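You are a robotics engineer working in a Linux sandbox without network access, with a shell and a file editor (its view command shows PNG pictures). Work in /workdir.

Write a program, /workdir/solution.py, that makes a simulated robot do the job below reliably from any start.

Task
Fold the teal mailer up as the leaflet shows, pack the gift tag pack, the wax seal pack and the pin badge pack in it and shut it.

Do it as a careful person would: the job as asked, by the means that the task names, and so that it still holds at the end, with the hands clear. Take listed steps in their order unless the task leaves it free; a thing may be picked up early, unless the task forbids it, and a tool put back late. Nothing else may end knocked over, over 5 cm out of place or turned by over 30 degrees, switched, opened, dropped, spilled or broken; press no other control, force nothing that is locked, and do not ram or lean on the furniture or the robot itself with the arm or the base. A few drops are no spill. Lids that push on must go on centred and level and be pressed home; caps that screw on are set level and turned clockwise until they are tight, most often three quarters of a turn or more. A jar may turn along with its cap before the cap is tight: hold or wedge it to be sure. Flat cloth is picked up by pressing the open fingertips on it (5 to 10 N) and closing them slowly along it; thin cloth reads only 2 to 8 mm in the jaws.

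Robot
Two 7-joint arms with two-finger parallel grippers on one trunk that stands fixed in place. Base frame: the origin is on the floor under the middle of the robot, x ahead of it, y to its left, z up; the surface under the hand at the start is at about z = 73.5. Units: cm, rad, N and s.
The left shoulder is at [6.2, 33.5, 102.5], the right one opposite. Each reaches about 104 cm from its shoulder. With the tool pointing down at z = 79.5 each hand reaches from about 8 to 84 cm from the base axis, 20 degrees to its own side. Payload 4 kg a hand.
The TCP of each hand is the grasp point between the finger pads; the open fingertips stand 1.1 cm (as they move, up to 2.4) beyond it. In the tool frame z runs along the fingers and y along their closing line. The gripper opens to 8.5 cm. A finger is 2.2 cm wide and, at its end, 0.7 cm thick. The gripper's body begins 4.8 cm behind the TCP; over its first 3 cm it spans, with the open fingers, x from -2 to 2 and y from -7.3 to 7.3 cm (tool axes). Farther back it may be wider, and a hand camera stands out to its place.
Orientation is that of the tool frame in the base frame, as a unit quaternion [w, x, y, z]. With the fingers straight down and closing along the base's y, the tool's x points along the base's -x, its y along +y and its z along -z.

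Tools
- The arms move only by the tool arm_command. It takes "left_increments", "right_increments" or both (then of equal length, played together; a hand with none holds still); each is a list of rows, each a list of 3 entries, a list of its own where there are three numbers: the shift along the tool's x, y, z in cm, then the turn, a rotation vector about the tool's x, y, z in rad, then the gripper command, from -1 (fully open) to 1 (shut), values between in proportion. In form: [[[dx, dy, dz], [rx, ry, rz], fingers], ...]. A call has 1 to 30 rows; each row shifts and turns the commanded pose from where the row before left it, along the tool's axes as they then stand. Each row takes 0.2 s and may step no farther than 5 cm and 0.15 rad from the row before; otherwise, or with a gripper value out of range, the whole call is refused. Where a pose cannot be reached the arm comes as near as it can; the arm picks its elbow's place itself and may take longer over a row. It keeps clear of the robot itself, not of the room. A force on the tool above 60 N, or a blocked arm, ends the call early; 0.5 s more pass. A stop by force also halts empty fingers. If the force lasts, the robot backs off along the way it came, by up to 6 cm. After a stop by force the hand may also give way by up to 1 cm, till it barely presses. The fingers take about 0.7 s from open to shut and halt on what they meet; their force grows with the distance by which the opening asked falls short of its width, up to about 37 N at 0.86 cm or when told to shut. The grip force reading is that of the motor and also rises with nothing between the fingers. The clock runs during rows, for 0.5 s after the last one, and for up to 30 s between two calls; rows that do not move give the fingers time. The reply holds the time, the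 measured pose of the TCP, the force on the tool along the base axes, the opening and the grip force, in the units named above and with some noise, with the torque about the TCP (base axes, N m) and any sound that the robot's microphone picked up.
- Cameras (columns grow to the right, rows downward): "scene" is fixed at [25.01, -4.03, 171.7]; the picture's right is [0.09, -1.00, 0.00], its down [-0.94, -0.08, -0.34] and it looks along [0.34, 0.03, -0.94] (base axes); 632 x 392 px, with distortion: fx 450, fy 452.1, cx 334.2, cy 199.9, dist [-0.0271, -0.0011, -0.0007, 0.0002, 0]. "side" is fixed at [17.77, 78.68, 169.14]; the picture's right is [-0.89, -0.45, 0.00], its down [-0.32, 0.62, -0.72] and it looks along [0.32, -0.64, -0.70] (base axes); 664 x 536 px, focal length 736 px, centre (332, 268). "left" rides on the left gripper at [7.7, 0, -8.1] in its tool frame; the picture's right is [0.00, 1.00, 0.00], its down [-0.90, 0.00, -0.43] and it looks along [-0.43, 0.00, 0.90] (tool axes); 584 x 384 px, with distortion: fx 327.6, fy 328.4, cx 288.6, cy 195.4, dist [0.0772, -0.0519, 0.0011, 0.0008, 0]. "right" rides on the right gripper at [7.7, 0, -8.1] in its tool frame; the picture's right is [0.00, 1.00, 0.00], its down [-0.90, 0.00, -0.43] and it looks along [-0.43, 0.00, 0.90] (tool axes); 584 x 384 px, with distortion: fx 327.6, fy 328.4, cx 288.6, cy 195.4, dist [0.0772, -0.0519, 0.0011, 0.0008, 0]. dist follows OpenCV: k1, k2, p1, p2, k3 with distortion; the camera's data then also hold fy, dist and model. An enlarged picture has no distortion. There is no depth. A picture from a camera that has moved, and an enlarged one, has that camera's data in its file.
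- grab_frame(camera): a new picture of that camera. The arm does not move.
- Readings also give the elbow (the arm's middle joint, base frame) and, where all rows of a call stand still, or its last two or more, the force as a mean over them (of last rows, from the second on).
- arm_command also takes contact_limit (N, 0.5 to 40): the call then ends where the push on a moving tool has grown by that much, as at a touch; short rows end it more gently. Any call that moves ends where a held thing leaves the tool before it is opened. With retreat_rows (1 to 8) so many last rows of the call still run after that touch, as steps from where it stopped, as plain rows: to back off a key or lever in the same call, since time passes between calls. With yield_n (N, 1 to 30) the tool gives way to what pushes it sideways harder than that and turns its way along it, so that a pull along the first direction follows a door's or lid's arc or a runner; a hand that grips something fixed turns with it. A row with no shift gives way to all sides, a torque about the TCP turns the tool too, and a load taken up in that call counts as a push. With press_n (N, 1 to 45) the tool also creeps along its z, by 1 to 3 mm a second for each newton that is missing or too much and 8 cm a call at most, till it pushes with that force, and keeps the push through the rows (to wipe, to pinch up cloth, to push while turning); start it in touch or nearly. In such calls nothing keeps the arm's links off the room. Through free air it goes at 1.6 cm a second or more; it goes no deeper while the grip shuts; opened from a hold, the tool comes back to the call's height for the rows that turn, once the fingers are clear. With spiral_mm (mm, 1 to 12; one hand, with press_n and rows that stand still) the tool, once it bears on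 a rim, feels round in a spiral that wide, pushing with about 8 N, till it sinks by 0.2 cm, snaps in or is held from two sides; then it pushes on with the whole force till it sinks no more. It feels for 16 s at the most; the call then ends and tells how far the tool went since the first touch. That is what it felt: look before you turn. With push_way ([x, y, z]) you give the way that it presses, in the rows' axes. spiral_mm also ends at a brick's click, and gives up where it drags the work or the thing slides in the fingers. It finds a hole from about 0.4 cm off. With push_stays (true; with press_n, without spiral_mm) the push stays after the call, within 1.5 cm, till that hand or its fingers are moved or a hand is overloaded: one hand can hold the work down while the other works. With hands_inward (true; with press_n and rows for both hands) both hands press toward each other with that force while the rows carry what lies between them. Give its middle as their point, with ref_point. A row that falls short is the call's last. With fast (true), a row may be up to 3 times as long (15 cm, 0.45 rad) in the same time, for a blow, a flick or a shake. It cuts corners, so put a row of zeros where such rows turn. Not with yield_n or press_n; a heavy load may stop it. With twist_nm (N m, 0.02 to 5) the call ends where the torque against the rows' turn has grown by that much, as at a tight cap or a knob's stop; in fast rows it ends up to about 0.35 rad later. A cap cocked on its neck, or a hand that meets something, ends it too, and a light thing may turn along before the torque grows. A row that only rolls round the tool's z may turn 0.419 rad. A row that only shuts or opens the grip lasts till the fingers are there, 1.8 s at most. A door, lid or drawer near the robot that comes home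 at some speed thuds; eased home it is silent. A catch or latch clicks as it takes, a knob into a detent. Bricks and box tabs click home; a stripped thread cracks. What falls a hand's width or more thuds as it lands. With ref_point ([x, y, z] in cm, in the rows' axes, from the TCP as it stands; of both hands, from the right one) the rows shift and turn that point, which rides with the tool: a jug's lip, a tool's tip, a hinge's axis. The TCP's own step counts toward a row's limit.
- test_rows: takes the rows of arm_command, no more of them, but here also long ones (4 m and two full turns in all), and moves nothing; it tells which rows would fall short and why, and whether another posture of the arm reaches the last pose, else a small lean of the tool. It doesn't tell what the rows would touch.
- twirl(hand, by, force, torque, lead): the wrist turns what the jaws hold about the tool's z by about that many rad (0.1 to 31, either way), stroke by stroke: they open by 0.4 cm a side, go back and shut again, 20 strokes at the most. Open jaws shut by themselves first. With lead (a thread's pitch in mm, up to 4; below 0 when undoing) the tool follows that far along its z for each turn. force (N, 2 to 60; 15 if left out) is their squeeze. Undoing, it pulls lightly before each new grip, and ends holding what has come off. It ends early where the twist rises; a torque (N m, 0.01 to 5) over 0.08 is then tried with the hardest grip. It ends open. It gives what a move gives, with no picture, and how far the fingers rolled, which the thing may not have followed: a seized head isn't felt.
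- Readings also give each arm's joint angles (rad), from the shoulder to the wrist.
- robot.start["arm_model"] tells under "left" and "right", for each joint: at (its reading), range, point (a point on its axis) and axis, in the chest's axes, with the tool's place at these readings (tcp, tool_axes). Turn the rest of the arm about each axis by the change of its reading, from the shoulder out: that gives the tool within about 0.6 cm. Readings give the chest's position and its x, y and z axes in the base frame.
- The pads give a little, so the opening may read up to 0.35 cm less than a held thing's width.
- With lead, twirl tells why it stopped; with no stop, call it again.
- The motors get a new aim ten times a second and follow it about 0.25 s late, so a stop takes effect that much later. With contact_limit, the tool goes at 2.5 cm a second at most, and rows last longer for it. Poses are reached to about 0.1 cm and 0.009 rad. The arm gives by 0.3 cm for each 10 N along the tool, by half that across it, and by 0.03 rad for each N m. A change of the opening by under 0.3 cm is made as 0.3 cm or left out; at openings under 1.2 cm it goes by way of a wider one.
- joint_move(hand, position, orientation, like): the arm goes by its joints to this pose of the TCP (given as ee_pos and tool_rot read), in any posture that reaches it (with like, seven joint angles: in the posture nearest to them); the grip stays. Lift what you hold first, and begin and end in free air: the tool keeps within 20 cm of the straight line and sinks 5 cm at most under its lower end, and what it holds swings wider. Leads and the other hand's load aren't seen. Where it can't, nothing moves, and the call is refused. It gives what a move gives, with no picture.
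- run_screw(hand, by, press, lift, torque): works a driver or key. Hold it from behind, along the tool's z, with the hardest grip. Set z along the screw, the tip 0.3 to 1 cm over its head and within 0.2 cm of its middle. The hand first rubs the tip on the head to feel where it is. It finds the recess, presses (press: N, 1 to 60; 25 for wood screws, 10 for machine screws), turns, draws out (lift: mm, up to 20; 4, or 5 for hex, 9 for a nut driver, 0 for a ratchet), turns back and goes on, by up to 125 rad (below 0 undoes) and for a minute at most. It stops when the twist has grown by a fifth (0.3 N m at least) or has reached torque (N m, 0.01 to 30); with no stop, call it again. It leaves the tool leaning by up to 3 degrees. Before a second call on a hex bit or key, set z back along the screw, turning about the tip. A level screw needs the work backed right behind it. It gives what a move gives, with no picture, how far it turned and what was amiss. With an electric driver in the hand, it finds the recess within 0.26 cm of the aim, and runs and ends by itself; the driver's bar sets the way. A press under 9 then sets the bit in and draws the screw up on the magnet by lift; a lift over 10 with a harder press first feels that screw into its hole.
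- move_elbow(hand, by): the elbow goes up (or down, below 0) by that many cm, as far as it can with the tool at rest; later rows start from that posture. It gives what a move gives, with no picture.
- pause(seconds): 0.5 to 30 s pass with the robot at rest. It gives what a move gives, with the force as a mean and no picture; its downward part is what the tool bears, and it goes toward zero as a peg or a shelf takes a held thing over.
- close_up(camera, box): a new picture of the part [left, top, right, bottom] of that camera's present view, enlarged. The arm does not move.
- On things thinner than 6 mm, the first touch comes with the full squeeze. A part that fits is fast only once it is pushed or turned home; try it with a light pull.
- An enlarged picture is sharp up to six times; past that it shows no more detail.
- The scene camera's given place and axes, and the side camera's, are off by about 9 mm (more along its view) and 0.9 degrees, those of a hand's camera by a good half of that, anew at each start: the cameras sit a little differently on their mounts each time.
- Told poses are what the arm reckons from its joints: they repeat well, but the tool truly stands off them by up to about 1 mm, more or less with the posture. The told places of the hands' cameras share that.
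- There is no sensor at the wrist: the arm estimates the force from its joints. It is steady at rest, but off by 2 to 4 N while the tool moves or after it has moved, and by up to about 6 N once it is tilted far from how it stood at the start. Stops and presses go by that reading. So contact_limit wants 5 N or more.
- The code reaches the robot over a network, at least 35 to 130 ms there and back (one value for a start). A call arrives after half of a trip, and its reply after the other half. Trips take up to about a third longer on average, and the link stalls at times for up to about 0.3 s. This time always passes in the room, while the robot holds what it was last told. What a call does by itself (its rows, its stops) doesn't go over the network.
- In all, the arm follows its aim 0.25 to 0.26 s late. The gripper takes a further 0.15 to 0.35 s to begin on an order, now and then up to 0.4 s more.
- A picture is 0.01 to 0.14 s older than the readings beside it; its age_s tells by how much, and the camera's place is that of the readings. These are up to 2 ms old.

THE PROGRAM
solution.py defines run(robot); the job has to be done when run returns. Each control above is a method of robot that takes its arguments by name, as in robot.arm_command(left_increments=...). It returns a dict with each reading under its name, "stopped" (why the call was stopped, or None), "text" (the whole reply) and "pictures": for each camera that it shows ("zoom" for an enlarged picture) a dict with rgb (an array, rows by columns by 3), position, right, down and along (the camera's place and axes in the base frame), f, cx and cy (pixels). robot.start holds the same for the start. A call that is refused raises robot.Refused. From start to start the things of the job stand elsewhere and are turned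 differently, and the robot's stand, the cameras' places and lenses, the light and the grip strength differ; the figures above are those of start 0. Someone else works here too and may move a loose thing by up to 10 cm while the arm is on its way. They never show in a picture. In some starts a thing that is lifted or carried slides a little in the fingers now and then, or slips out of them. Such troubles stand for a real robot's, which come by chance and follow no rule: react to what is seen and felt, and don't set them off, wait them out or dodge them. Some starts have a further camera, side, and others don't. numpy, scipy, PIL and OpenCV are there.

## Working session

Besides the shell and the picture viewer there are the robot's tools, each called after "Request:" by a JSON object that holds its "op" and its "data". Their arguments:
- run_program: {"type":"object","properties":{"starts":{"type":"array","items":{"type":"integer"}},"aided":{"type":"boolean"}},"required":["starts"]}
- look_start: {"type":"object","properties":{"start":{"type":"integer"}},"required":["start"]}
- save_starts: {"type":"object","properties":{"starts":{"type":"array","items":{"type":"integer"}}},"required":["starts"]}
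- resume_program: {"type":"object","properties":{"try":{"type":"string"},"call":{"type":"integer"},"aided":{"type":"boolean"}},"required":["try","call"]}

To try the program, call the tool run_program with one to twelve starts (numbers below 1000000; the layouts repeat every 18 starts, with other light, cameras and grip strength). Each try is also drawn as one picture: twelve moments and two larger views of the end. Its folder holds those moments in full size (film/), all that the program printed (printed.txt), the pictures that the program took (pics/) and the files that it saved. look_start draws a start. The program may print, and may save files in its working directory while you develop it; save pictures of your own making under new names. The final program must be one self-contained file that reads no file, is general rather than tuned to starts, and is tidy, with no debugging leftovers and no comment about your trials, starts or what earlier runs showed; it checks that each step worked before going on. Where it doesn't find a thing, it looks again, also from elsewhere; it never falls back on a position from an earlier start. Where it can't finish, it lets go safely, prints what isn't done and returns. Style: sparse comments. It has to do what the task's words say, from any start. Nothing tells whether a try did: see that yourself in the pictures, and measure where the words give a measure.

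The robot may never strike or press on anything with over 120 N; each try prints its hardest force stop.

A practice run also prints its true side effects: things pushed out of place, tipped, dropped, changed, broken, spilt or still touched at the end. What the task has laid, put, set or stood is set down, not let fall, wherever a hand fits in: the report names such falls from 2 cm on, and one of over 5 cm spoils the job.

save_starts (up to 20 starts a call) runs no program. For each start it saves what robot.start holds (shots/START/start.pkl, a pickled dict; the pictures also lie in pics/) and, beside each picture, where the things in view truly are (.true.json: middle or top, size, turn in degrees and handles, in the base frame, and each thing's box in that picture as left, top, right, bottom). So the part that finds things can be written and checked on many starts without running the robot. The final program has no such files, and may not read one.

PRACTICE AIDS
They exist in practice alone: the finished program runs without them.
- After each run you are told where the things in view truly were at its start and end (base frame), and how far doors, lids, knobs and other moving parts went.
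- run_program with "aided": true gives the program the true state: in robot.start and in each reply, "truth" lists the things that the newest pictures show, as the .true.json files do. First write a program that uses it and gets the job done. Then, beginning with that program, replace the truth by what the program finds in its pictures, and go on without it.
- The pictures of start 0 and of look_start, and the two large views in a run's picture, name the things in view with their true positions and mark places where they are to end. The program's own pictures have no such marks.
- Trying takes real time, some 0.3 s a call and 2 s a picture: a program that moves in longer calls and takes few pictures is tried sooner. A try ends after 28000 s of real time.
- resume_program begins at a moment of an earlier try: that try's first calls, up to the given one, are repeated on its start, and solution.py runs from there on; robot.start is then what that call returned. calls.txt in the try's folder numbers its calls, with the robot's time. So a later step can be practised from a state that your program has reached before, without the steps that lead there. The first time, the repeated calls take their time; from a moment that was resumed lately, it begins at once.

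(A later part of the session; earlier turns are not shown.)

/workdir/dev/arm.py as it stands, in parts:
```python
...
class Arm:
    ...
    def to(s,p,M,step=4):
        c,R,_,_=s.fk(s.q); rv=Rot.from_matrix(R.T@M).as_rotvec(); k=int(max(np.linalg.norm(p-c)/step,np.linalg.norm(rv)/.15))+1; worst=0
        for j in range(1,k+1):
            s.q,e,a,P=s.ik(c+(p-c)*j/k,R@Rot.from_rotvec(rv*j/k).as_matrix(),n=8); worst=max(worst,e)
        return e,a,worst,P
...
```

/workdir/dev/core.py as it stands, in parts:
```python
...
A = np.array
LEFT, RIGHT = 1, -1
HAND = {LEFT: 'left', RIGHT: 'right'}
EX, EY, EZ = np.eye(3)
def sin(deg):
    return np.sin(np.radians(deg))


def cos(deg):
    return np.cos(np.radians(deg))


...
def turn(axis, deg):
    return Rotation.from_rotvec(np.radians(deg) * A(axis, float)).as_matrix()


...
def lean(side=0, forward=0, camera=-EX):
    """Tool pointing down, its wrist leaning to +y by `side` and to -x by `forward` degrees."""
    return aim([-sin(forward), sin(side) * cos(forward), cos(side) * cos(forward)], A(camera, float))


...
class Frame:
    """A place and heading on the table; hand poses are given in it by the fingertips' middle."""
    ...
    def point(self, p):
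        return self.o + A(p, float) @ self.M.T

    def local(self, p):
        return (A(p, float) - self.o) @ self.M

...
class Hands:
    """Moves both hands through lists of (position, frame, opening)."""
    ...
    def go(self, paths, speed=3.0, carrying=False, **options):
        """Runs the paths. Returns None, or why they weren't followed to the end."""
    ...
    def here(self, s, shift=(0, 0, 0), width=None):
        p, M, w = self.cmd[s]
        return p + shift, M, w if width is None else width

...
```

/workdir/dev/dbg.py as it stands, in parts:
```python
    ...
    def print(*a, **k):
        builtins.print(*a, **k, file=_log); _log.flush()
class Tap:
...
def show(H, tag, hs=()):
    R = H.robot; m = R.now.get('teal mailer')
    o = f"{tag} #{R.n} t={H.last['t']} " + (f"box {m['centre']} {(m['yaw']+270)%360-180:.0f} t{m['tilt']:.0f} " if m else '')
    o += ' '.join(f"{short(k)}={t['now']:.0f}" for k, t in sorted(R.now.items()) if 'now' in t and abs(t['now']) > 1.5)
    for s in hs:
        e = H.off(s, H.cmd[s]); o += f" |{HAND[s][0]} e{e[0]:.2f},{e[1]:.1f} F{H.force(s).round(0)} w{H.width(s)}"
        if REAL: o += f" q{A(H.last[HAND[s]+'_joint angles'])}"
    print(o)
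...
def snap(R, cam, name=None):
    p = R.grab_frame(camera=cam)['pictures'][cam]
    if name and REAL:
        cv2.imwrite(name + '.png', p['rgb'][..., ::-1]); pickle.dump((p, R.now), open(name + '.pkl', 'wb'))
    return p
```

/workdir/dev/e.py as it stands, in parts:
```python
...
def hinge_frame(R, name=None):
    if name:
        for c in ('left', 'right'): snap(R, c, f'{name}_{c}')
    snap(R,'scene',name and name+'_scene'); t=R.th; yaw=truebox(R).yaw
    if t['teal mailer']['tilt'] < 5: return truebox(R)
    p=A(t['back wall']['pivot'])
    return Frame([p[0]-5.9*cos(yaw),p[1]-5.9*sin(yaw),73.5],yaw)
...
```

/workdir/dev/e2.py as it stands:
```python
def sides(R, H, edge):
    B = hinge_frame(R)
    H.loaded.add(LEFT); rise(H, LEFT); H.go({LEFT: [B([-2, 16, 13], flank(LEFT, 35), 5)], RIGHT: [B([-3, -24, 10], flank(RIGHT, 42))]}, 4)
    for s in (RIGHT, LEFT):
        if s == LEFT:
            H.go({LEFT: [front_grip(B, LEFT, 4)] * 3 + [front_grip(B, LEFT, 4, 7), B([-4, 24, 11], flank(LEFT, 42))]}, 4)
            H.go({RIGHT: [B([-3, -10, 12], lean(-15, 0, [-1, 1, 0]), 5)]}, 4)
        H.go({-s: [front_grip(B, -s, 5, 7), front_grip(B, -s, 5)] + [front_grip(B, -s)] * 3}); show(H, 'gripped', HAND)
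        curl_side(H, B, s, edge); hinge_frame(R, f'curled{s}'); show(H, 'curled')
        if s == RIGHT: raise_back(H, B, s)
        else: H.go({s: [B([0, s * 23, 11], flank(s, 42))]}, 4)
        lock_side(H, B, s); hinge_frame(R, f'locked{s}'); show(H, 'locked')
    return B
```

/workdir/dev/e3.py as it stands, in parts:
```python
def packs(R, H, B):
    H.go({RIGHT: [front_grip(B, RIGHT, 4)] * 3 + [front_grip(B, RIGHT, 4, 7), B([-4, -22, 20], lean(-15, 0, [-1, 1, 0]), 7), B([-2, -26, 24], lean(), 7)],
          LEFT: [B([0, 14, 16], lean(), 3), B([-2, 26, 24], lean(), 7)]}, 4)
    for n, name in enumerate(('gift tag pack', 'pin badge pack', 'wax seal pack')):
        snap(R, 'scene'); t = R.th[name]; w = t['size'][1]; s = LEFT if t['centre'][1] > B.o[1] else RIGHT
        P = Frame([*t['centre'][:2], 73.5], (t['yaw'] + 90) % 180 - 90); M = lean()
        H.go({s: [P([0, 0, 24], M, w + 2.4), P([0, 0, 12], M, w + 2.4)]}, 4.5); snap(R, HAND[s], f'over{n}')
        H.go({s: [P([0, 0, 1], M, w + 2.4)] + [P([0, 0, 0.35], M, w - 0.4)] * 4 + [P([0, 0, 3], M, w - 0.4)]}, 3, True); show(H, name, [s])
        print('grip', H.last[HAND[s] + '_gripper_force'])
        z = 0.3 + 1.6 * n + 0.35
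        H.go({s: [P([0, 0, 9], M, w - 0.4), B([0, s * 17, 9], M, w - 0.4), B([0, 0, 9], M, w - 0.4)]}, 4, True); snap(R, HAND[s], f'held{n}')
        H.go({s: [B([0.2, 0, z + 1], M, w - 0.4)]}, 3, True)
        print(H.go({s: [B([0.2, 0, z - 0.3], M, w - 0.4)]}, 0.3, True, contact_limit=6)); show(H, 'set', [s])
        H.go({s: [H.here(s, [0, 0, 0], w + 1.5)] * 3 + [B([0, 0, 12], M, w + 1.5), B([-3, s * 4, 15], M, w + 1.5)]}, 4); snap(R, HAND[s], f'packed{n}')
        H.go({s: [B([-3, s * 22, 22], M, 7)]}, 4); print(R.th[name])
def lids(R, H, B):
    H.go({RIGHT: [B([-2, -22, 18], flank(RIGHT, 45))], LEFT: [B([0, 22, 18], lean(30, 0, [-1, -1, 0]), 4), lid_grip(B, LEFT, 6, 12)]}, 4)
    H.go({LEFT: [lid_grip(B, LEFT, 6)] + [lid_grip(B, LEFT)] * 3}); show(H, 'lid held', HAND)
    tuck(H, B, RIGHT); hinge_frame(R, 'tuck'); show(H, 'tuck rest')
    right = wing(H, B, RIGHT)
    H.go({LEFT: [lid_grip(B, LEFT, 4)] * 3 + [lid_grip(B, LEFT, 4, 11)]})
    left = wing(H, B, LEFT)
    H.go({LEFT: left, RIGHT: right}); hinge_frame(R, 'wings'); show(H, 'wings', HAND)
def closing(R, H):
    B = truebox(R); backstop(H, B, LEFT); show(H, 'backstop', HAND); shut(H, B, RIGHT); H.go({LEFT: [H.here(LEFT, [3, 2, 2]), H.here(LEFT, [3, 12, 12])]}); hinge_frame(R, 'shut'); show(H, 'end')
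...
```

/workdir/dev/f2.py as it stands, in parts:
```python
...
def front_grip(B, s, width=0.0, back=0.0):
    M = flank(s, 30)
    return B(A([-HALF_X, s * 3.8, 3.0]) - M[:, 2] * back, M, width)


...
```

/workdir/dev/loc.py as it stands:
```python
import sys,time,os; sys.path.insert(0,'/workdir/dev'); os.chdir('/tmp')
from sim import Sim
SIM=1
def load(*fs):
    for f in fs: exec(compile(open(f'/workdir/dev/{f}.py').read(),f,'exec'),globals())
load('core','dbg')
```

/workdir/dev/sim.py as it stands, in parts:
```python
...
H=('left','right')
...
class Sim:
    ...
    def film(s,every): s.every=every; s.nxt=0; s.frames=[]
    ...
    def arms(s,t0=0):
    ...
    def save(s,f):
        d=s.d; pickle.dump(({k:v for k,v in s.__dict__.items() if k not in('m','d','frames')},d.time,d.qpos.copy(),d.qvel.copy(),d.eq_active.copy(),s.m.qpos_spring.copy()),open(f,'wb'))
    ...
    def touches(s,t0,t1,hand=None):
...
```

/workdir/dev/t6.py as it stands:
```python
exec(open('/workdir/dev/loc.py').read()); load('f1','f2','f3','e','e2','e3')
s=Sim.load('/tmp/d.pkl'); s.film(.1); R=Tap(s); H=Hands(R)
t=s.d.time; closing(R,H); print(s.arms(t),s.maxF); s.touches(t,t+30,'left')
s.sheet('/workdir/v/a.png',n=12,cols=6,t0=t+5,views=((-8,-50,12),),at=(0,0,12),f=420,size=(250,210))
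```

```bash
cd /workdir; python3 - <<'E'
s=open('dev/e3.py').read()
s=s.replace("""H.go({s: [P([0, 0, 9], M, w - 0.4), B([0, s * 17, 9], M, w - 0.4), B([0, 0, 9], M, w - 0.4)]}, 4, True)""","""p = B.local(P.o); y = s * max(24, abs(p[1]))
        H.go({s: [B([p[0], y, 3], M, w - 0.4), B([-3, y, 3], M, w - 0.4), B([-3, s * 17, 8], M, w - 0.4), B([-3, 0, 8], M, w - 0.4), B([0, 0, 8], M, w - 0.4)]}, 4, True)""")
s=s.replace("H.go({s: [P([0, 0, 24], M, w + 2.4)","H.go({s: [B([0, s * 26, 26], M, w + 2.4), P([0, 0, 26], M, w + 2.4)")
open('dev/e3.py','w').write(s)
open('dev/t7.py','w').write('''exec(open('/workdir/dev/loc.py').read()); load('f1','f2','f3','e','e2','e3')
s=Sim.load('/tmp/c.pkl'); s.film(.1); R=Tap(s); H=Hands(R); t=s.d.time; H.cmd[RIGHT]=H.here(RIGHT,width=0); B=hinge_frame(R); packs(R,H,B); lids(R,H,hinge_frame(R)); s.save('/tmp/d.pkl')
closing(R,H); print(s.arms(t),s.maxF); s.touches(t,t+50)
''')
E
timeout 280 python3 -u dev/t7.py 2>&1 | ./C 'lbe|lfe|rbe|rfe|liw|riw|low|row|lwt|rwt' 200
```

```text
gift tag pack #6 t=186.4 box [47.4, -4.3] 6 bw=82 fw=90 llw=21 rlw=2 |l e0.01,0.0 F[-0 0 -0] w5.18
grip 0
None
set #10 t=194.3 box [47.6, -4.2] 7 bw=82 fw=90 llw=21 rlw=2 |l e0.39,0.1 F[ 0 0 10] w5.18
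{'name': 'gift tag pack', 'centre': [47.4, -4.5, 74.6], 'yaw': np.float64(5.0), 'tilt': 0, 'size': (8.8, 5.2)}
pin badge pack #17 t=204.1 box [47.8, -4.0] 9 bw=82 fw=90 llw=21 rlw=2 |r e0.02,0.1 F[-0 0 -0] w4.38
grip 0
the force on the tool changed by as much as was asked
set #21 t=212.4 box [47.9, -3.8] 10 bw=82 fw=90 llw=21 rlw=2 |r e0.00,0.0 F[0 0 0] w4.38
{'name': 'pin badge pack', 'centre': [47.3, -4.5, 76.2], 'yaw': np.float64(5.0), 'tilt': 0, 'size': (7.8, 4.4)}
wax seal pack #28 t=221.3 box [48.0, -3.5] 11 bw=82 fw=90 llw=21 lid=-2 rlw=2 |r e0.07,0.0 F[ 0 -0 -0] w4.78
grip 0
None
set #32 t=227.8 box [48.1, -3.3] 12 bw=82 fw=90 llw=21 lid=-2 rlw=2 |r e0.33,0.0 F[ 1 1 10] w4.78
{'name': 'wax seal pack', 'centre': [47.4, -4.4, 77.8], 'yaw': np.float64(-176.0), 'tilt': 0, 'size': (7, 4.8)}
lid held #38 t=238.6 box [48.0, -2.9] 13 bw=86 fw=90 lid=4 rlw=2 |l e0.04,0.1 F[0 1 0] w0.29 |r e0.01,0.0 F[ 0 -0 0] w0
tuck #40 t=242.5 box [47.9, -2.9] 12 bw=86 fw=90 lid=5 rlw=2 tf=99 |l e0.06,0.7 F[-2 -1 -0] w0.28 |r e0.11,0.2 F[3 1 5] w0
tuck rest #44 t=244.1 box [47.9, -2.9] 13 bw=85 fw=90 lid=4 rlw=2 tf=52
wing #46 t=249.1 box [48.0, -2.9] 13 bw=86 fw=90 lid=4 rlw=168 tf=52 |l e0.08,0.2 F[1 2 0] w0.29 |r e0.07,0.2 F[-1 -2 1] w0.93
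wing #49 t=256.0 box [48.0, -3.0] 13 bw=85 fw=90 llw=170 lid=5 rlw=168 tf=51 |l e0.13,0.1 F[-1 3 2] w0.92 |r e0.09,0.1 F[ 1 -3 1] w0.93
wings #53 t=258.0 box [48.1, -2.8] 12 bw=87 fw=89 llw=94 rlw=94 tf=50 |l e0.06,0.0 F[-0 0 0] w6.35 |r e0.06,0.0 F[ 0 -0 0] w6.35
backstop #54 t=261.8 box [48.1, -2.7] 13 bw=87 fw=89 llw=94 rlw=94 tf=50 |l e0.07,0.0 F[-0 0 0] w0 |r e0.02,0.0 F[ 0 -0 0] w6.35
(92, 52) #56 t=265.3 box [48.2, -2.6] 13 bw=86 fw=89 llw=94 lid=2 rlw=94 tf=53 |r e0.01,0.0 F[-0 0 0] w8.37
(82, 70) #57 t=266.5 box [48.2, -2.6] 13 bw=86 fw=89 llw=94 lid=13 rlw=94 tf=68 |r e0.03,0.1 F[-0 0 2] w8.09
(69, 86) #58 t=267.7 box [48.5, -2.5] 13 bw=84 fw=89 llw=94 lid=30 rlw=94 tf=80 |r e0.06,0.2 F[-1 1 2] w7.01
(56, 100) #59 t=268.9 box [48.5, -2.5] 12 bw=84 fw=89 llw=94 lid=42 rlw=94 tf=97 |r e0.09,0.3 F[-3 0 3] w5.39
(44, 111) #60 t=270.0 box [48.5, -2.5] 12 bw=85 fw=89 llw=94 lid=52 rlw=94 tf=108 |r e0.11,0.3 F[-4 0 2] w4.21
(33, 116) #61 t=271.0 box [48.5, -2.5] 12 bw=84 fw=89 llw=94 lid=63 rlw=94 tf=111 |r e0.25,0.2 F[-7 -0 6] w3.89
(23, 113) #62 t=272.0 box [48.6, -2.4] 12 bw=85 fw=89 llw=94 lid=72 rlw=94 tf=109 |r e0.14,0.1 F[-5 -0 3] w4.14
down #63 t=273.6 box [48.6, -2.4] 12 bw=90 fw=82 llw=94 lid=86 rlw=94 tf=89 |r e0.07,0.2 F[1 1 2] w4.6
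pressed #64 t=275.4 box [48.7, -2.4] 12 bw=90 fw=82 llw=94 lid=93 rlw=94 tf=84 |r e0.00,0.0 F[ 1 3 10] w4.61
free #65 t=277.3 box [48.7, -2.4] 12 bw=90 fw=82 llw=94 lid=93 rlw=94 tf=85 |r e0.00,0.0 F[0 0 0] w4.6
end #69 t=279.3 box [48.7, -2.4] 12 bw=90 fw=82 llw=94 lid=93 rlw=94 tf=85
l: short 9.7@182.8 q6min 0.46 q7max 2.82 q4max 2.08; r: short 33.5@200.6 q6min 0.27 q7max 3.05 q4max 2.10; arm gap 15.4@275.4 13.418355367877748
175.8 r:pad0-fw r:pad1-fw | 176.1 | 185.3 l:pad0-gtp l:pad1-gtp | 194.8 | 203.0 r:pad0-pbp r:pad1-pbp | 212.8 | 220.2 r:pad0-wsp r:pad1-wsp | 
```

```bash
cd /workdir; python3 - <<'E'
import json,glob,numpy as np
names=set()
for i in range(18):
    T={}
    for f in sorted(glob.glob(f'shots/{i}/pics/*.true.json')):
        t=json.load(open(f))
        for k in (t if isinstance(t,list) else t.get('things',t)): T[k['name']]=k
    m=T.get('teal mailer'); o=f"{i:2d} box {m['centre'][:2]} {(m['yaw']+270)%360-180:.0f} " if m else f'{i} ? '
    for n in('gift tag pack','wax seal pack','pin badge pack'):
        if n in T:
            c=T[n]['centre']; s=np.sign(c[1]); o+=f"| {n[0]} {c[0]:.0f},{c[1]:.0f} {(T[n]['yaw']+90)%180-90:.0f}° r{np.hypot(c[0]-6.2,c[1]-s*33.5):.0f} "
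        else: o+=f'| {n[0]} ? '
    o+=' '.join(f"{n.split()[-1][:6]}({k['centre'][0]:.0f},{k['centre'][1]:.0f})" for n,k in T.items() if 'mailer' not in n and 'pack' not in n and 'centre' in k and 'grey' not in n)[:70]
    names|={n for n in T if 'mailer' not in n}
    print(o)
print(names)
E
```

```text
 0 box [56.6, -6.4] -2 | g 49,21 -76° r44 | w 53,-34 76° r47 | p 70,-29 -68° r63 t-shir(57,-51)
 1 box [61.4, 2.6] 25 | g 55,30 -40° r49 | w 49,-22 86° r44 | p 71,-25 -13° r66 
 2 box [56.8, -8.2] 35 | g 49,18 3° r46 | w 65,-34 -38° r59 | p 76,-34 -84° r69 t-shir(57,-56)
 3 box [54.8, -1.0] -1 | g 46,23 -82° r41 | w 45,-24 81° r40 | p 76,-23 86° r70 t-shir(57,-46)
 4 box [56.6, 4.8] -16 | g 64,37 -65° r58 | w 63,-18 -57° r59 | p 88,-16 68° r83 t-shir(63,-36)
 5 box [54.4, 0.6] -25 | g 50,28 24° r45 | w 65,-25 -1° r59 | p 81,-25 -20° r76 
 6 box [56.0, 4.5] 6 | g 66,27 -81° r60 | w 65,-24 -29° r60 | p 78,-14 -56° r75 t-shir(62,-41)
 7 box [55.2, -11.8] 13 | g 54,20 -54° r50 | w 46,-33 -82° r39 | p 78,-27 -29° r72 t-shir(58,-51)
 8 box [45.2, -2.8] 5 | g 40,25 -15° r35 | w 62,-23 89° r57 | p 74,-19 -80° r69 t-shir(52,-46)
 9 box [49.4, -8.1] -5 | g 74,13 45° r71 | w 62,-32 -8° r56 | p 78,-27 72° r72 t-shir(58,-51)
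10 box [49.5, -3.9] 4 | g 41,25 -72° r36 | w 39,-29 60° r33 | p 73,-28 -76° r67 t-shir(53,-51)
11 box [56.9, -0.4] -6 | g 60,30 -61° r54 | w 79,-29 44° r73 | p 78,-20 12° r73 
12 box [59.0, -0.1] -20 | g 78,26 -11° r73 | w 65,-28 -43° r59 | p 79,-24 23° r74 t-shir(62,-46)
13 box [60.4, 0.7] 10 | g 55,30 -73° r49 | w 54,-26 43° r48 | p 83,-14 -2° r79 
14 box [52.2, 2.9] -20 | g 47,30 -55° r41 | w 51,-28 60° r45 | p 76,-22 -52° r71 t-shir(58,-46)
15 box [45.5, -1.9] -3 | g 47,29 88° r41 | w 76,-17 -59° r72 | p 56,-24 -46° r51 t-shir(52,-41)
16 box [60.3, 3.7] -15 | g 52,28 -34° r46 | w 58,-24 -32° r53 | p 67,-24 88° r61 t-shir(62,-46)
17 box [60.8, -2.0] 33 | g 66,24 -52° r61 | w 54,-35 -10° r47 | p 78,-32 47° r72 t-shir(62,-51)
{'folded white t-shirt', 'pin badge pack', 'wax seal pack', 'gift tag pack'}
```

```bash
cd /workdir; python3 - <<'E'
import sys; sys.path.insert(0,'dev')
from arm import *
np.set_printoptions(precision=2,suppress=True)
exec(open('dev/core.py').read())
POSTURE = {LEFT: [0, 0.5, -0.6, 1.4, 0.3, 1.3, 2.5], RIGHT: [-0.4, 0.6, -1.0, 1.45, 0.45, 1.4, 2.5]}
for s in HAND:
    a=Arm(HAND[s]); print(a.rg.T)
    for p in ([45,s*25,76],[68,s*22,76],[50,s*0,76]):
      o=''
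      for yaw in (-150,-120,-90,-60,-30,0,30,60,90,120,150):
        a.q=A(POSTURE[s],float); a.to(A([48,s*26,102]),lean()); a.to(A(p),lean())
        for y in np.linspace(0,yaw,8): e,an,w,P=a.to(A(p),turn(EZ,y)@lean())
        o+=f'{yaw}:{a.q[6]:.1f}{"!" if e+an/5>.5 else ""} '
      print(s,p,o)
E
```

```text
[[-3.05 -2.2  -3.05  0.03 -3.05 -2.04 -3.05]
 [ 3.05  2.2   3.05  2.53  3.05  2.04  3.05]]
1 [45, 25, 76] -150:3.1! -120:3.1! -90:3.1! -60:3.0 -30:2.6 0:2.3 30:2.0 60:1.6 90:1.3 120:1.0 150:0.6 
1 [68, 22, 76] -150:3.1! -120:3.1! -90:3.1! -60:3.1! -30:3.0 0:2.6 30:2.2 60:1.7 90:1.3 120:0.9 150:0.4 
1 [50, 0, 76] -150:3.1! -120:3.1! -90:3.1! -60:2.9 -30:2.6 0:2.3 30:1.8 60:1.4 90:1.0 120:0.6 150:0.1 
[[-3.05 -2.2  -3.05  0.03 -3.05 -2.04 -3.05]
 [ 3.05  2.2   3.05  2.53  3.05  2.04  3.05]]
-1 [45, -25, 76] -150:0.6 -120:0.9 -90:1.3 -60:1.6 -30:2.0 0:2.3 30:2.6 60:3.0 90:3.1! 120:3.1! 150:3.1! 
-1 [68, -22, 76] -150:0.4 -120:0.9 -90:1.3 -60:1.7 -30:2.2 0:2.6 30:3.0 60:3.1! 90:3.1! 120:3.1! 150:3.1! 
-1 [50, 0, 76] -150:0.1 -120:0.5 -90:1.0 -60:1.4 -30:1.8 0:2.2 30:2.6 60:2.9 90:3.1! 120:3.1! 150:3.1! 
```

```bash
cd /workdir; python3 - <<'E'
s=open('dev/e3.py').read()
a=s.index("def packs"); b=s.index("def lids")
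s='''def shoulder(s): return A([6.2, s * 33.5, 73.5])
def rake(H, s, P, size):
    d = P.o - shoulder(s); r = np.linalg.norm(d); F = Frame(P.o, np.degrees(np.arctan2(d[1], d[0])))
    depth = (size[0] * abs(cos(P.yaw - F.yaw)) + size[1] * abs(sin(P.yaw - F.yaw))) / 2
    M = lean(0, max(12, np.degrees(np.arcsin((r + depth + 2.5 - 69) / 33))))
    H.go({s: [F([-12, 0, 14], M, 3), F([0, 0, 6], M, 3), F([depth + 2.5, 0, 3], M, 3), F([depth + 2.5, 0, 0.5], M, 3)]}, 4)
    H.go({s: [F([depth + 1.1 + 64 - r, 0, 0.5], M, 3)]}, 1.5)
    H.go({s: [F([depth + 2 + 64 - r, 0, 0.5], M, 3), F([depth + 2 + 64 - r, 0, 5], M, 3), F([64 - r, 0, 14], lean(), 6)]}, 4); show(H, 'raked', [s])
def packs(R, H, B):
    H.go({RIGHT: [front_grip(B, RIGHT, 4)] * 3 + [front_grip(B, RIGHT, 4, 7), B([-4, -22, 20], lean(-15, 0, [-1, 1, 0]), 7), B([-2, -26, 24], lean(), 7)],
          LEFT: [B([0, 14, 16], lean(), 3), B([-2, 26, 24], lean(), 7)]}, 4)
    for n, name in enumerate(('gift tag pack', 'pin badge pack', 'wax seal pack')):
        for _ in range(3):
            snap(R, 'scene'); t = R.th[name]; w = t['size'][1]; s = LEFT if t['centre'][1] > B.o[1] else RIGHT
            P = Frame([*t['centre'][:2], 73.5], s * ((s * t['yaw'] + 35) % 180 - 35)); M = lean()
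            if np.linalg.norm(P.o - shoulder(s)) < 68: break
            H.go({s: [B([8, s * 26, 26], M, 3), Frame(P.o)([-10, 0, 26], lean(0, 15), 3)]}, 4.5); snap(R, HAND[s], f'far{n}')
            rake(H, s, P, t['size']); snap(R, HAND[s])
        H.go({s: [P([0, 0, 20], M, w + 2.4), P([0, 0, 12], M, w + 2.4)]}, 4.5); snap(R, HAND[s], f'over{n}')
        H.go({s: [P([0, 0, 1], M, w + 2.4)] + [P([0, 0, 0.35], M, w - 0.4)] * 4 + [P([0, 0, 3], M, w - 0.4)]}, 3, True); show(H, name, [s])
        print('grip', H.last[HAND[s] + '_gripper_force'])
        z = 0.3 + 1.6 * n + 0.35
        p = B.local(P.o); y = s * max(24, abs(p[1])); F = Frame(B.point([p[0], y, 0]), P.yaw)
        H.go({s: [F([0, 0, 3], M, w - 0.4), B([-3, y, 3], M, w - 0.4), B([-3, s * 17, 8], M, w - 0.4), B([-3, 0, 8], M, w - 0.4), B([0, 0, 8], M, w - 0.4)]}, 4, True); snap(R, HAND[s], f'held{n}')
        H.go({s: [B([0.2, 0, z + 1], M, w - 0.4)]}, 3, True)
        print(H.go({s: [B([0.2, 0, z - 0.3], M, w - 0.4)]}, 0.3, True, contact_limit=6)); show(H, 'set', [s])
        H.go({s: [H.here(s, [0, 0, 0], w + 1.5)] * 3 + [B([0, 0, 9], M, w + 1.5), B([-3, s * 4, 15], M, w + 1.5)]}, 4); snap(R, HAND[s], f'packed{n}')
        H.go({s: [B([-3, s * 22, 22], M, 7)]}, 4); print(R.th[name])
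'''+s[b:]
open('dev/e3.py','w').write(s)
E
timeout 280 python3 -u dev/t7.py 2>&1 | ./C 'lbe|lfe|rbe|rfe|liw|riw|low|row|lwt|rwt' 200 | grep -v '^(' ; cat dev/core.py dev/dbg.py dev/f1.py dev/f2.py dev/f3.py dev/e.py dev/e2.py dev/e3.py > solution.py; sed -n 72,78p runs/018_start9/calls.txt | cut -c1-150
```

```text
raked #8 t=188.8 box [47.4, -4.3] 6 bw=82 fw=90 llw=21 rlw=2 |l e0.04,0.1 F[ 0 -0 0] w6.0
gift tag pack #13 t=194.5 box [47.6, -4.2] 7 bw=82 fw=90 llw=21 rlw=2 |l e0.01,0.0 F[-0 -0 -0] w5.18
grip 0
None
set #17 t=201.7 box [47.7, -4.0] 8 bw=82 fw=90 llw=21 rlw=2 |l e0.38,0.2 F[ 0 0 11] w5.17
{'name': 'gift tag pack', 'centre': [47.4, -4.5, 74.6], 'yaw': np.float64(5.0), 'tilt': 0, 'size': (8.8, 5.2)}
raked #26 t=213.7 box [47.9, -3.8] 10 bw=82 fw=90 llw=21 rlw=2 |r e0.05,0.1 F[0 0 0] w6.0
pin badge pack #31 t=219.7 box [48.0, -3.6] 11 bw=82 fw=90 llw=21 rlw=2 |r e0.02,0.1 F[-0 0 -0] w4.38
grip 0
the force on the tool changed by as much as was asked
set #35 t=227.2 box [48.1, -3.5] 12 bw=82 fw=90 llw=21 rlw=2 |r e0.00,0.0 F[0 0 1] w4.38
{'name': 'pin badge pack', 'centre': [47.3, -4.5, 76.2], 'yaw': np.float64(-175.0), 'tilt': 0, 'size': (7.8, 4.4)}
wax seal pack #42 t=235.3 box [48.2, -3.3] 13 bw=82 fw=90 llw=21 lid=-2 rlw=2 |r e0.06,0.0 F[ 0 0 -0] w4.78
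grip 0
None
set #46 t=241.7 box [48.3, -3.1] 14 bw=82 fw=90 llw=21 lid=-2 rlw=2 |r e0.33,0.0 F[ 0 -1 12] w4.78
{'name': 'wax seal pack', 'centre': [47.4, -4.5, 77.8], 'yaw': np.float64(-176.0), 'tilt': 0, 'size': (7, 4.8)}
lid held #52 t=252.2 box [48.2, -2.7] 14 bw=86 fw=90 lid=4 rlw=2 |l e0.04,0.1 F[0 1 1] w0.29 |r e0.01,0.0 F[-0 0 0] w0
tuck #54 t=256.2 box [48.1, -2.6] 13 bw=86 fw=90 lid=5 rlw=2 tf=99 |l e0.06,0.7 F[-3 -0 -1] w0.28 |r e0.11,0.2 F[3 0 5] w0
tuck rest #58 t=257.7 box [48.1, -2.7] 14 bw=85 fw=90 lid=4 rlw=2 tf=52
wing #60 t=262.7 box [48.2, -2.7] 14 bw=86 fw=90 lid=4 rlw=168 tf=52 |l e0.07,0.2 F[ 0 2 -0] w0.29 |r e0.07,0.2 F[-0 -2 1] w0.93
wing #63 t=269.6 box [48.2, -2.7] 14 bw=85 fw=90 llw=170 lid=5 rlw=168 tf=51 |l e0.12,0.0 F[-1 3 0] w0.92 |r e0.09,0.1 F[ 1 -3 1] w0.93
wings #67 t=271.6 box [48.3, -2.6] 13 bw=88 fw=88 llw=94 rlw=94 tf=50 |l e0.06,0.0 F[-0 0 0] w6.35 |r e0.06,0.0 F[ 0 -0 0] w6.35
backstop #68 t=275.4 box [48.3, -2.5] 13 bw=88 fw=88 llw=94 rlw=94 tf=50 |l e0.07,0.0 F[-0 0 0] w0 |r e0.01,0.0 F[ 0 -0 0] w6.35
down #77 t=287.2 box [48.8, -2.4] 13 bw=90 fw=82 llw=94 lid=86 rlw=94 tf=89 |r e0.09,0.2 F[0 1 3] w4.6
pressed #78 t=289.0 box [48.8, -2.4] 13 bw=90 fw=82 llw=94 lid=93 rlw=94 tf=84 |r e0.00,0.0 F[-2 2 10] w4.6
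free #79 t=291.0 box [48.8, -2.4] 13 bw=90 fw=82 llw=94 lid=93 rlw=94 tf=84 |r e0.00,0.0 F[-0 0 0] w4.6
end #83 t=293.0 box [48.8, -2.4] 13 bw=90 fw=82 llw=94 lid=93 rlw=94 tf=84
l: short 0.0@272.8 q6min 0.43 q7max 2.85 q4max 2.10; r: short 0.0@180.6 q6min 0.26 q7max 2.82 q4max 2.10; arm gap 15.4@288.2 12.781037948645961
175.8 r:pad0-fw r:pad1-fw | 176.1 | 193.4 l:pad0-gtp l:pad1-gtp | 202.1 | 210.7 r:pad0-pbp | 210.8 | 211.7 r:pad0-pbp r:pad1-pbp | 211.8 | 218.6 r:pad0-pbp r:pad1-pbp | 
72 123.8 s arm_command
73 125.2 s arm_command
74 128.8 s arm_command
75 131.2 s arm_command
76 131.2 s grab_frame
77 131.3 s grab_frame
78 131.4 s grab_frame
```

Request:
{"op": "resume_program", "data": {"try": "018_start9", "call": 75, "aided": true}}

```text
start 9: the program ran to its end; ended at 345 s after 140 calls; force stops 0; side effects: none; picture: runs/019_start9/film.png
truly, at the start (base frame, cm): teal mailer middle [49.4, -8.1, 73.6], turned -95.0 degrees; gift tag pack middle [73.8, 13.2, 74.3], turned 45.0 degrees; teal mailer inside top [49.8, -8.1, 73.8], turned -95.0 degrees; wax seal pack middle [62.0, -32.3, 74.3], turned 172.0 degrees; pin badge pack middle [77.8, -27.4, 74.3], turned 72.0 degrees; folded white t-shirt middle [57.1, -50.9, 78.7], turned -90.0 degrees; teal mailer right inner wall middle [47.6, -27.4, 73.6], turned to 0.0 degrees (shut 90.0, open 0.0); teal mailer right wall top middle [47.9, -24.0, 73.6], turned to 0.0 degrees (shut 90.0, open 0.0); folded white t-shirt middle [57.7, -51.5, 76.6], turned -89.0 degrees; folded white t-shirt middle [58.0, -51.1, 74.5], turned -91.0 degrees; teal mailer right outer wall middle [48.2, -20.5, 73.6], turned to -0.0 degrees (shut 90.0, open 0.0); teal mailer right back ear middle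 [57.2, -20.5, 73.6], turned to 0.0 degrees (shut 90.0, open 0.0); teal mailer left wall top middle [50.9, 7.8, 73.6], turned to 0.0 degrees (shut 90.0, open 0.0); teal mailer left front ear middle [41.6, 4.3, 73.6], turned to -0.0 degrees (shut 90.0, open 0.0); teal mailer left inner wall middle [51.2, 11.2, 73.6], turned to 0.0 degrees (shut 90.0, open 0.0); teal mailer left outer wall middle [50.5, 4.4, 73.6], turned to -0.0 degrees (shut 90.0, open 0.0)
truly, at the end (base frame, cm): teal mailer middle [46.6, -8.2, 73.6], turned -112.0 degrees; gift tag pack middle [47.4, -6.6, 74.6], turned -26.0 degrees; teal mailer inside top [47.0, -8.3, 73.8], turned -112.0 degrees; wax seal pack middle [47.4, -6.9, 77.8], turned 153.0 degrees; pin badge pack middle [47.2, -6.7, 76.2], turned 154.0 degrees; teal mailer tuck flap middle [44.1, -7.1, 89.6], turned to 43.8 degrees (shut 90.0, open 0.0); teal mailer left lid wing middle [53.8, 0.3, 84.6], turned to -1.7 degrees (shut 90.0, open 0.0); teal mailer lid middle [49.8, -9.5, 84.5], turned to 45.0 degrees (shut 90.0, open 0.0); teal mailer left wall top middle [51.8, 4.6, 78.5], turned to 37.0 degrees (shut 90.0, open 0.0); teal mailer left inner wall middle [50.8, 2.1, 80.2], turned to 70.6 degrees (shut 90.0, open 0.0); teal mailer left back ear middle [53.5, -1.3, 77.0], turned to 89.6 degrees (shut 90.0, open 0.0); teal mailer right lid wing middle [45.8, -19.2, 84.6], turned to -1.5 degrees (shut 90.0, open 0.0); teal mailer left outer wall middle [51.0, 2.5, 75.9], turned to 45.2 degrees (shut 90.0, open 0.0); teal mailer front wall middle [40.8, -5.8, 76.8], turned to 83.4 degrees (shut 90.0, open 0.0); teal mailer right inner wall middle [42.4, -18.5, 80.2], turned to 66.3 degrees (shut 90.0, open 0.0); teal mailer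 left front ear middle [46.7, 1.5, 76.9], turned to 89.4 degrees (shut 90.0, open 0.0)
truly, parts that move: teal mailer right inner wall turns from 90 (shut) to 0 (open) degrees: 0 at the start, 0 to 111.7 on the way, 66.3 at the end; teal mailer right wall top turns from 90 (shut) to 0 (open) degrees: 0 at the start, -0.5 to 73.9 on the way, 40.1 at the end; teal mailer right outer wall turns from 90 (shut) to 0 (open) degrees: -0 at the start, -0.4 to 91.2 on the way, 50.8 at the end; teal mailer right back ear turns from 90 (shut) to 0 (open) degrees: 0 at the start, -35.7 to 169.8 on the way, 88.5 at the end; teal mailer left wall top turns from 90 (shut) to 0 (open) degrees: 0 at the start, -0.4 to 70.9 on the way, 37 at the end; teal mailer left front ear turns from 90 (shut) to 0 (open) degrees: -0 at the start, -28 to 172 on the way, 89.4 at the end; teal mailer left inner wall turns from 90 (shut) to 0 (open) degrees: 0 at the start, 0 to 113.5 on the way, 70.6 at the end; teal mailer left outer wall turns from 90 (shut) to 0 (open) degrees: -0 at the start, -9.7 to 91.2 on the way, 45.2 at the end
```

```bash
cd /workdir; ./S 019 9 230
```

```text
gripped #4 t=137.4 box [51.3, -5.7] -1 t1 bw=78 fw=89 lbe=90 lfe=90 rfe=91 |l e0.11,0.1 F[-0 -0 -2] w0.29 |r e0.11,0.2 F[ 0 2 -1] w0.0
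below #6 t=141.1 box [45.7, -5.7] -11 t1 bw=78 fw=89 lbe=90 lfe=90 rfe=91 |l e0.12,0.4 F[-1 -1 -1] w0.29 |r e0.23,0.3 F[-4 -2 3] w0.0
curled #7 t=144.6 box [51.8, -5.0] 1 fw=89 lbe=90 lfe=90 rbe=102 rfe=116 riw=22 row=91 rwt=73 |l e0.55,1.4 F[1 5 0] w0.32 |r e0.76,0.3 F[-2 -5 17] w0.0
curled #11 t=146.1 box [51.3, -5.6] -1 t1 bw=79 fw=90 lbe=90 lfe=90 rbe=89 rfe=91 riw=9 row=57 rwt=41
pushed #12 t=149.6 box [51.2, -5.6] -1 bw=92 fw=90 lbe=90 lfe=90 lid=4 rbe=89 riw=8 rlw=4 rwt=36 |l e0.02,0.3 F[-2 1 -0] w0.29 |r e0.21,0.2 F[2 1 2] w0.0
upright #14 t=153.0 box [51.3, -5.7] -1 t1 bw=83 fw=89 lbe=90 lfe=90 rfe=91 riw=8 rwt=36 |l e0.09,0.2 F[-1 -0 -2] w0.29 |r e0.19,0.1 F[-0 0 -1] w0.0
up #16 t=157.9 box [51.3, -5.6] -1 t1 bw=81 fw=90 lbe=90 lfe=90 rbe=89 rfe=91 riw=9 row=79 rwt=47 |l e0.06,0.3 F[-1 -0 0] w0.29 |r e0.22,0.5 F[ 0 -0 -1] w8.48
(8, 7.8) #17 t=159.1 box [51.3, -5.6] -1 t1 bw=81 fw=89 lbe=90 lfe=90 rbe=89 rfe=91 riw=11 row=86 rwt=52 |r e0.19,0.4 F[1 1 0] w5.69
(6.4, 7.6) #18 t=160.7 box [51.3, -5.6] -1 t1 bw=81 fw=90 lbe=90 lfe=90 rbe=93 rfe=91 riw=14 row=90 rwt=62 |r e0.23,0.4 F[0 1 1] w5.4
(5.2, 7.2) #19 t=161.7 box [51.3, -5.6] -1 t1 bw=81 fw=90 lbe=90 lfe=90 rbe=95 rfe=91 riw=16 row=90 rwt=69 |r e0.16,0.4 F[-1 -1 0] w5.36
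(5.1, 5.8) #20 t=162.7 box [51.3, -5.6] -1 t1 bw=81 fw=90 lbe=90 lfe=90 rbe=96 rfe=91 riw=33 row=90 rwt=74 |r e0.21,0.6 F[ 0 -0 2] w5.0
(5.8, 4.3) #21 t=163.9 box [51.3, -5.6] -1 t1 bw=81 fw=90 lbe=90 lfe=90 rbe=93 rfe=91 riw=58 row=90 rwt=74 |r e0.15,0.3 F[0 2 4] w3.96
(6.9, 3.2) #22 t=165.0 box [51.3, -5.7] -1 t1 bw=82 fw=89 lbe=90 lfe=90 rbe=89 rfe=91 riw=81 row=88 rwt=73 |r e0.22,0.5 F[-0 2 2] w2.68
(7.9, 2.9) #23 t=166.0 box [51.3, -5.7] -1 t1 bw=82 fw=89 lbe=90 lfe=90 rbe=89 rfe=90 riw=97 row=89 rwt=72 |r e0.25,0.5 F[ 1 2 -1] w1.67
(8.3, 2.9) #25 t=169.1 box [51.3, -5.8] -1 t1 bw=82 fw=89 lbe=90 lfe=90 rbe=90 rfe=90 riw=109 row=90 rwt=68 |r e0.08,0.1 F[-1 3 -2] w1.24
(8.65, 2.9) #26 t=170.6 box [51.3, -5.8] -1 t1 bw=83 fw=89 lbe=90 lfe=90 rbe=90 rfe=90 riw=112 row=90 rwt=68 |r e0.10,0.3 F[-1 3 -1] w0.92
open #27 t=172.3 box [51.3, -5.6] -1 t1 fw=90 lbe=90 lfe=90 rbe=88 rfe=90 riw=62 row=51 rwt=40 |l e0.08,0.2 F[-1 3 -1] w0.29 |r e0.13,0.0 F[-0 1 1] w3.01
locked #30 t=172.3 box [51.3, -5.6] -1 t1 fw=90 lbe=90 lfe=90 rbe=88 rfe=90 riw=62 row=51 rwt=40
gripped #34 t=182.5 box [50.8, -7.2] -1 bw=82 fw=90 lbe=89 lfe=90 rbe=89 rfe=91 riw=61 row=50 rwt=40 |l e0.01,0.1 F[-2 -2 -0] w0.0 |r e0.19,0.3 F[-2 -4 11] w1.31
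below #36 t=186.4 box [45.8, -7.1] 11 bw=77 fw=90 lfe=90 rbe=89 rfe=91 riw=61 row=50 rwt=40 |l e0.32,0.3 F[-7 4 7] w0.0 |r e0.11,0.3 F[1 2 3] w0.29
curled #37 t=189.8 box [51.5, -7.5] -2 fw=90 lbe=103 lfe=115 liw=4 low=91 lwt=71 rfe=91 riw=61 row=50 rwt=40 |l e0.90,0.1 F[-7 11 18] w0.0 |r e0.32,0.7 F[ 1 -3 2] w0.32
curled #41 t=191.2 box [51.3, -7.2] -1 fw=90 lbe=90 liw=2 low=56 lwt=39 rbe=89 rfe=91 riw=61 row=50 rwt=40
up #44 t=197.3 box [51.3, -7.2] -1 fw=90 lbe=90 lfe=90 liw=2 low=73 lwt=40 rfe=91 riw=61 row=50 rwt=40 |l e0.07,0.1 F[-0 0 0] w8.44 |r e0.08,0.2 F[-0 2 2] w0.29
(8, 7.8) #45 t=198.5 box [51.3, -7.3] -1 fw=90 lbe=90 lfe=90 liw=3 low=83 lwt=42 rfe=91 riw=61 row=50 rwt=40 |l e0.13,0.2 F[-0 2 -2] w5.63
(6.4, 7.6) #46 t=200.5 box [51.3, -7.3] -1 fw=90 lbe=94 lfe=90 liw=4 low=90 lwt=53 rfe=91 riw=61 row=50 rwt=40 |l e0.19,0.4 F[0 1 1] w5.4
(5.2, 7.2) #47 t=201.5 box [51.3, -7.3] -1 fw=90 lbe=99 lfe=90 liw=10 low=90 lwt=65 rfe=91 riw=61 row=50 rwt=40 |l e0.15,0.5 F[-1 2 2] w5.4
(5.1, 5.8) #48 t=202.9 box [51.3, -7.3] -1 fw=90 lbe=98 lfe=91 liw=43 low=90 lwt=62 rfe=91 riw=61 row=50 rwt=40 |l e0.43,0.4 F[-2 2 7] w5.11
(5.8, 4.3) #49 t=204.1 box [51.3, -7.2] -1 fw=90 lbe=93 lfe=90 liw=84 low=90 lwt=52 rfe=91 riw=61 row=50 rwt=40 |l e0.59,0.6 F[-1 -0 6] w4.09
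(6.9, 3.2) #50 t=205.3 box [51.3, -7.0] -1 fw=90 lbe=89 lfe=90 liw=99 low=89 lwt=48 rfe=91 riw=61 row=50 rwt=40 |l e1.20,1.5 F[-2 -7 13] w2.84
(7.9, 2.9) #51 t=206.2 box [51.2, -6.8] -1 bw=77 fw=90 lbe=89 lfe=90 liw=108 low=89 lwt=45 rfe=91 riw=61 row=50 |l e1.48,1.4 F[-2 -9 13] w2.23
(8.3, 2.9) #52 t=207.2 box [51.2, -6.7] -1 bw=78 fw=90 lbe=89 lfe=90 liw=112 low=89 lwt=44 rfe=91 riw=61 row=50 |l e1.52,1.1 F[ -1 -10 9] w2.03
(8.65, 2.9) #53 t=208.2 box [51.2, -6.7] -1 bw=78 fw=90 lbe=89 lfe=90 liw=114 low=90 lwt=45 rfe=91 riw=61 row=50 |l e1.53,1.2 F[ -2 -11 9] w1.96
open #54 t=209.9 box [51.2, -7.2] -1 fw=90 lbe=87 lfe=90 liw=63 low=50 lwt=34 rbe=89 rfe=91 riw=61 row=50 |l e0.07,0.1 F[ 1 2 -0] w3.04 |r e0.06,0.3 F[-1 1 2] w0.29
locked #57 t=209.9 box [51.2, -7.2] -1 fw=90 lbe=87 lfe=90 liw=63 low=50 lwt=34 rbe=89 rfe=91 riw=61 row=50
raked #64 t=224.1 box [51.3, -7.2] -1 lbe=87 liw=62 low=50 lwt=34 riw=61 row=49 rwt=40 |l e0.04,0.4 F[-1 2 0] w6.08
gift tag pack #69 t=231.5 box [51.3, -7.2] -1 bw=78 lbe=87 lfe=90 liw=62 low=50 lwt=34 riw=61 rwt=40 |l e0.05,0.2 F[ 1 -0 -1] w5.17
grip 11.8
stopped in row 5 (left hand): the force on the tool changed by as much as was asked; the commanded pose now lies on the row's line, as far along as the tool got
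set #73 t=239.4 box [51.3, -7.5] 0 bw=78 fw=83 lbe=87 lfe=90 liw=62 low=50 lwt=34 rbe=89 rfe=91 row=49 |l e0.00,0.0 F[-2 0 1] w5.17
{'name': 'gift tag pack', 'centre': [51.4, -5.9, 74.6], 'size': [8.8, 5.2, 1.6], 'yaw': 0.0, 'tilt': 0, 'foot_top_z': [73.8, 75.4]}
raked #82 t=253.8 box [51.3, -7.5] 0 liw=62 low=50 lwt=34 rbe=89 riw=61 row=49 rwt=40 |r e0.23,0.6 F[ 0 -0 -1] w6.05
pin badge pack #87 t=261.9 box [51.3, -7.5] 0 bw=78 liw=62 lwt=34 rbe=89 riw=61 row=49 rwt=40 |r e0.29,0.5 F[ 0 -1 -0] w4.36
grip 11.0
None
set #91 t=270.1 box [51.3, -7.4] 0 bw=78 fw=83 lbe=87 lfe=90 liw=61 low=50 lwt=34 rbe=89 rfe=91 riw=62 |r e0.30,0.4 F[-0 -0 3] w4.36
{'name': 'pin badge pack', 'centre': [51.3, -6.0, 76.2], 'size': [7.8, 4.4, 1.6], 'yaw': 179.0, 'tilt': 0, 'foot_top_z': [75.4, 77.0]}
wax seal pack #98 t=280.7 box [51.3, -7.4] 0 liw=61 lwt=34 rbe=89 riw=62 row=51 rwt=40 |r e0.22,0.4 F[ 0 1 -0] w4.72
grip 11.3
stopped in row 5 (right hand): the force on the tool changed by as much as was asked; the commanded pose now lies on the row's line, as far along as the tool got
set #102 t=287.1 box [51.3, -7.3] 0 bw=78 fw=83 lbe=87 lfe=90 liw=61 low=50 lwt=34 rbe=89 rfe=91 riw=62 |r e0.00,0.0 F[0 0 0] w4.72
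{'name': 'wax seal pack', 'centre': [51.5, -6.0, 77.8], 'size': [7.0, 4.8, 1.6], 'yaw': 179.0, 'tilt': 0, 'foot_top_z': [77.0, 78.6]}
lid held #108 t=299.4 box [47.6, -12.9] 4 t1 bw=65 lbe=87 liw=61 llw=-8 low=50 lwt=34 lid=15 riw=61 rwt=40 |l e0.39,1.1 F[-1 0 5] w0.59 |r e0.20,0.2 F[ 1 1 -1] w0.0
tuck #110 t=303.3 box [46.4, -10.5] -11 bw=55 lbe=87 lfe=90 liw=61 llw=10 low=49 lwt=34 lid=35 riw=61 tf=78 |l e0.42,0.8 F[-4 -5 2] w0.32 |r e0.43,0.3 F[2 4 5] w0.0
tuck rest #114 t=304.9 box [47.3, -11.2] -5 bw=58 lbe=87 lfe=90 liw=61 llw=4 low=49 lwt=34 lid=31 riw=61 tf=37
wing #116 t=310.2 box [45.5, -8.1] -23 t1 bw=59 lbe=87 lfe=89 liw=61 llw=21 low=49 lwt=34 lid=30 rbe=88 tf=37 |l e0.27,0.7 F[-4 -2 4] w0.32 |r e0.16,0.3 F[-1 0 -2] w0.92
wing #119 t=319.8 box [46.7, -8.3] -22 bw=75 lbe=87 lfe=89 liw=61 llw=13 low=49 lwt=34 lid=14 rbe=88 tf=37 |l e0.07,0.3 F[-1 0 0] w0.88 |r e0.16,0.3 F[-1 1 -2] w0.92
wings #123 t=322.5 box [46.7, -8.3] -22 lbe=87 lfe=89 liw=61 llw=8 low=49 lwt=34 lid=14 rbe=88 riw=61 rwt=40 |l e0.13,0.1 F[-1 -3 -0] w6.44 |r e0.17,0.3 F[-0 1 -1] w6.41
backstop #124 t=325.6 box [46.7, -8.3] -22 lbe=87 liw=61 llw=8 low=49 lwt=34 lid=14 rbe=88 riw=61 rwt=40 tf=37 |l e0.00,0.0 F[-2 1 2] w0.0 |r e0.16,0.4 F[-0 1 -1] w6.41
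(92, 52) #126 t=329.3 box [46.7, -8.3] -22 bw=81 lbe=87 lfe=89 liw=61 llw=8 low=49 lwt=34 lid=15 riw=61 tf=39 |r e0.22,0.5 F[ 0 0 -0] w8.44
(82, 70) #127 t=330.5 box [46.6, -8.2] -21 bw=85 lbe=87 lfe=89 liw=63 llw=6 low=48 lwt=34 lid=24 riw=61 tf=41 |r e0.17,0.2 F[2 1 1] w8.12
(69, 86) #128 t=331.7 box [46.6, -8.2] -21 bw=80 fw=83 lbe=87 lfe=89 liw=67 llw=5 low=46 lwt=36 lid=43 tf=59 |r e0.21,0.3 F[1 0 3] w7.07
(56, 100) #129 t=332.9 box [47.4, -8.5] -22 bw=76 fw=83 lbe=87 lfe=89 liw=73 llw=5 low=44 lwt=39 lid=64 tf=54 |r e0.25,0.2 F[1 2 3] w5.4
(44, 111) #130 t=334.1 box [48.3, -9.0] -23 bw=78 fw=83 lbe=87 lfe=89 liw=78 llw=5 low=44 lwt=41 lid=74 tf=52 |r e0.14,0.2 F[-0 -1 2] w4.25
(33, 116) #131 t=335.6 box [48.4, -9.0] -23 bw=78 fw=83 lbe=88 lfe=89 liw=78 llw=3 low=44 lwt=41 lid=75 rfe=90 tf=71 |r e0.29,0.3 F[-1 -1 4] w3.92
(23, 113) #132 t=337.0 box [48.4, -9.0] -23 bw=78 fw=83 lbe=90 lfe=89 liw=82 llw=-7 low=44 lwt=38 lid=78 rfe=90 tf=72 |r e0.87,1.3 F[-2 -3 18] w4.28
down #133 t=339.4 box [46.3, -7.9] -22 bw=78 fw=92 lbe=93 lfe=89 liw=86 llw=-8 low=44 lwt=34 lid=79 rfe=90 tf=82 |r e0.56,0.2 F[0 1 8] w5.11
pressed #134 t=341.1 box [46.3, -7.9] -22 bw=78 fw=92 lbe=95 lfe=89 liw=86 llw=-8 low=44 lwt=34 lid=80 rfe=90 tf=81 |r e0.00,0.0 F[-1 2 8] w5.2
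free #136 t=343.5 box [46.6, -8.2] -22 fw=83 lbe=90 lfe=89 liw=71 llw=-2 low=45 lwt=37 lid=45 riw=66 tf=44 |r e0.03,0.2 F[ 0 -0 -1] w4.55
end #140 t=344.3 box [46.6, -8.2] -22 fw=83 lbe=90 lfe=89 liw=71 llw=-2 low=45 lwt=37 lid=45 riw=66 tf=44
```

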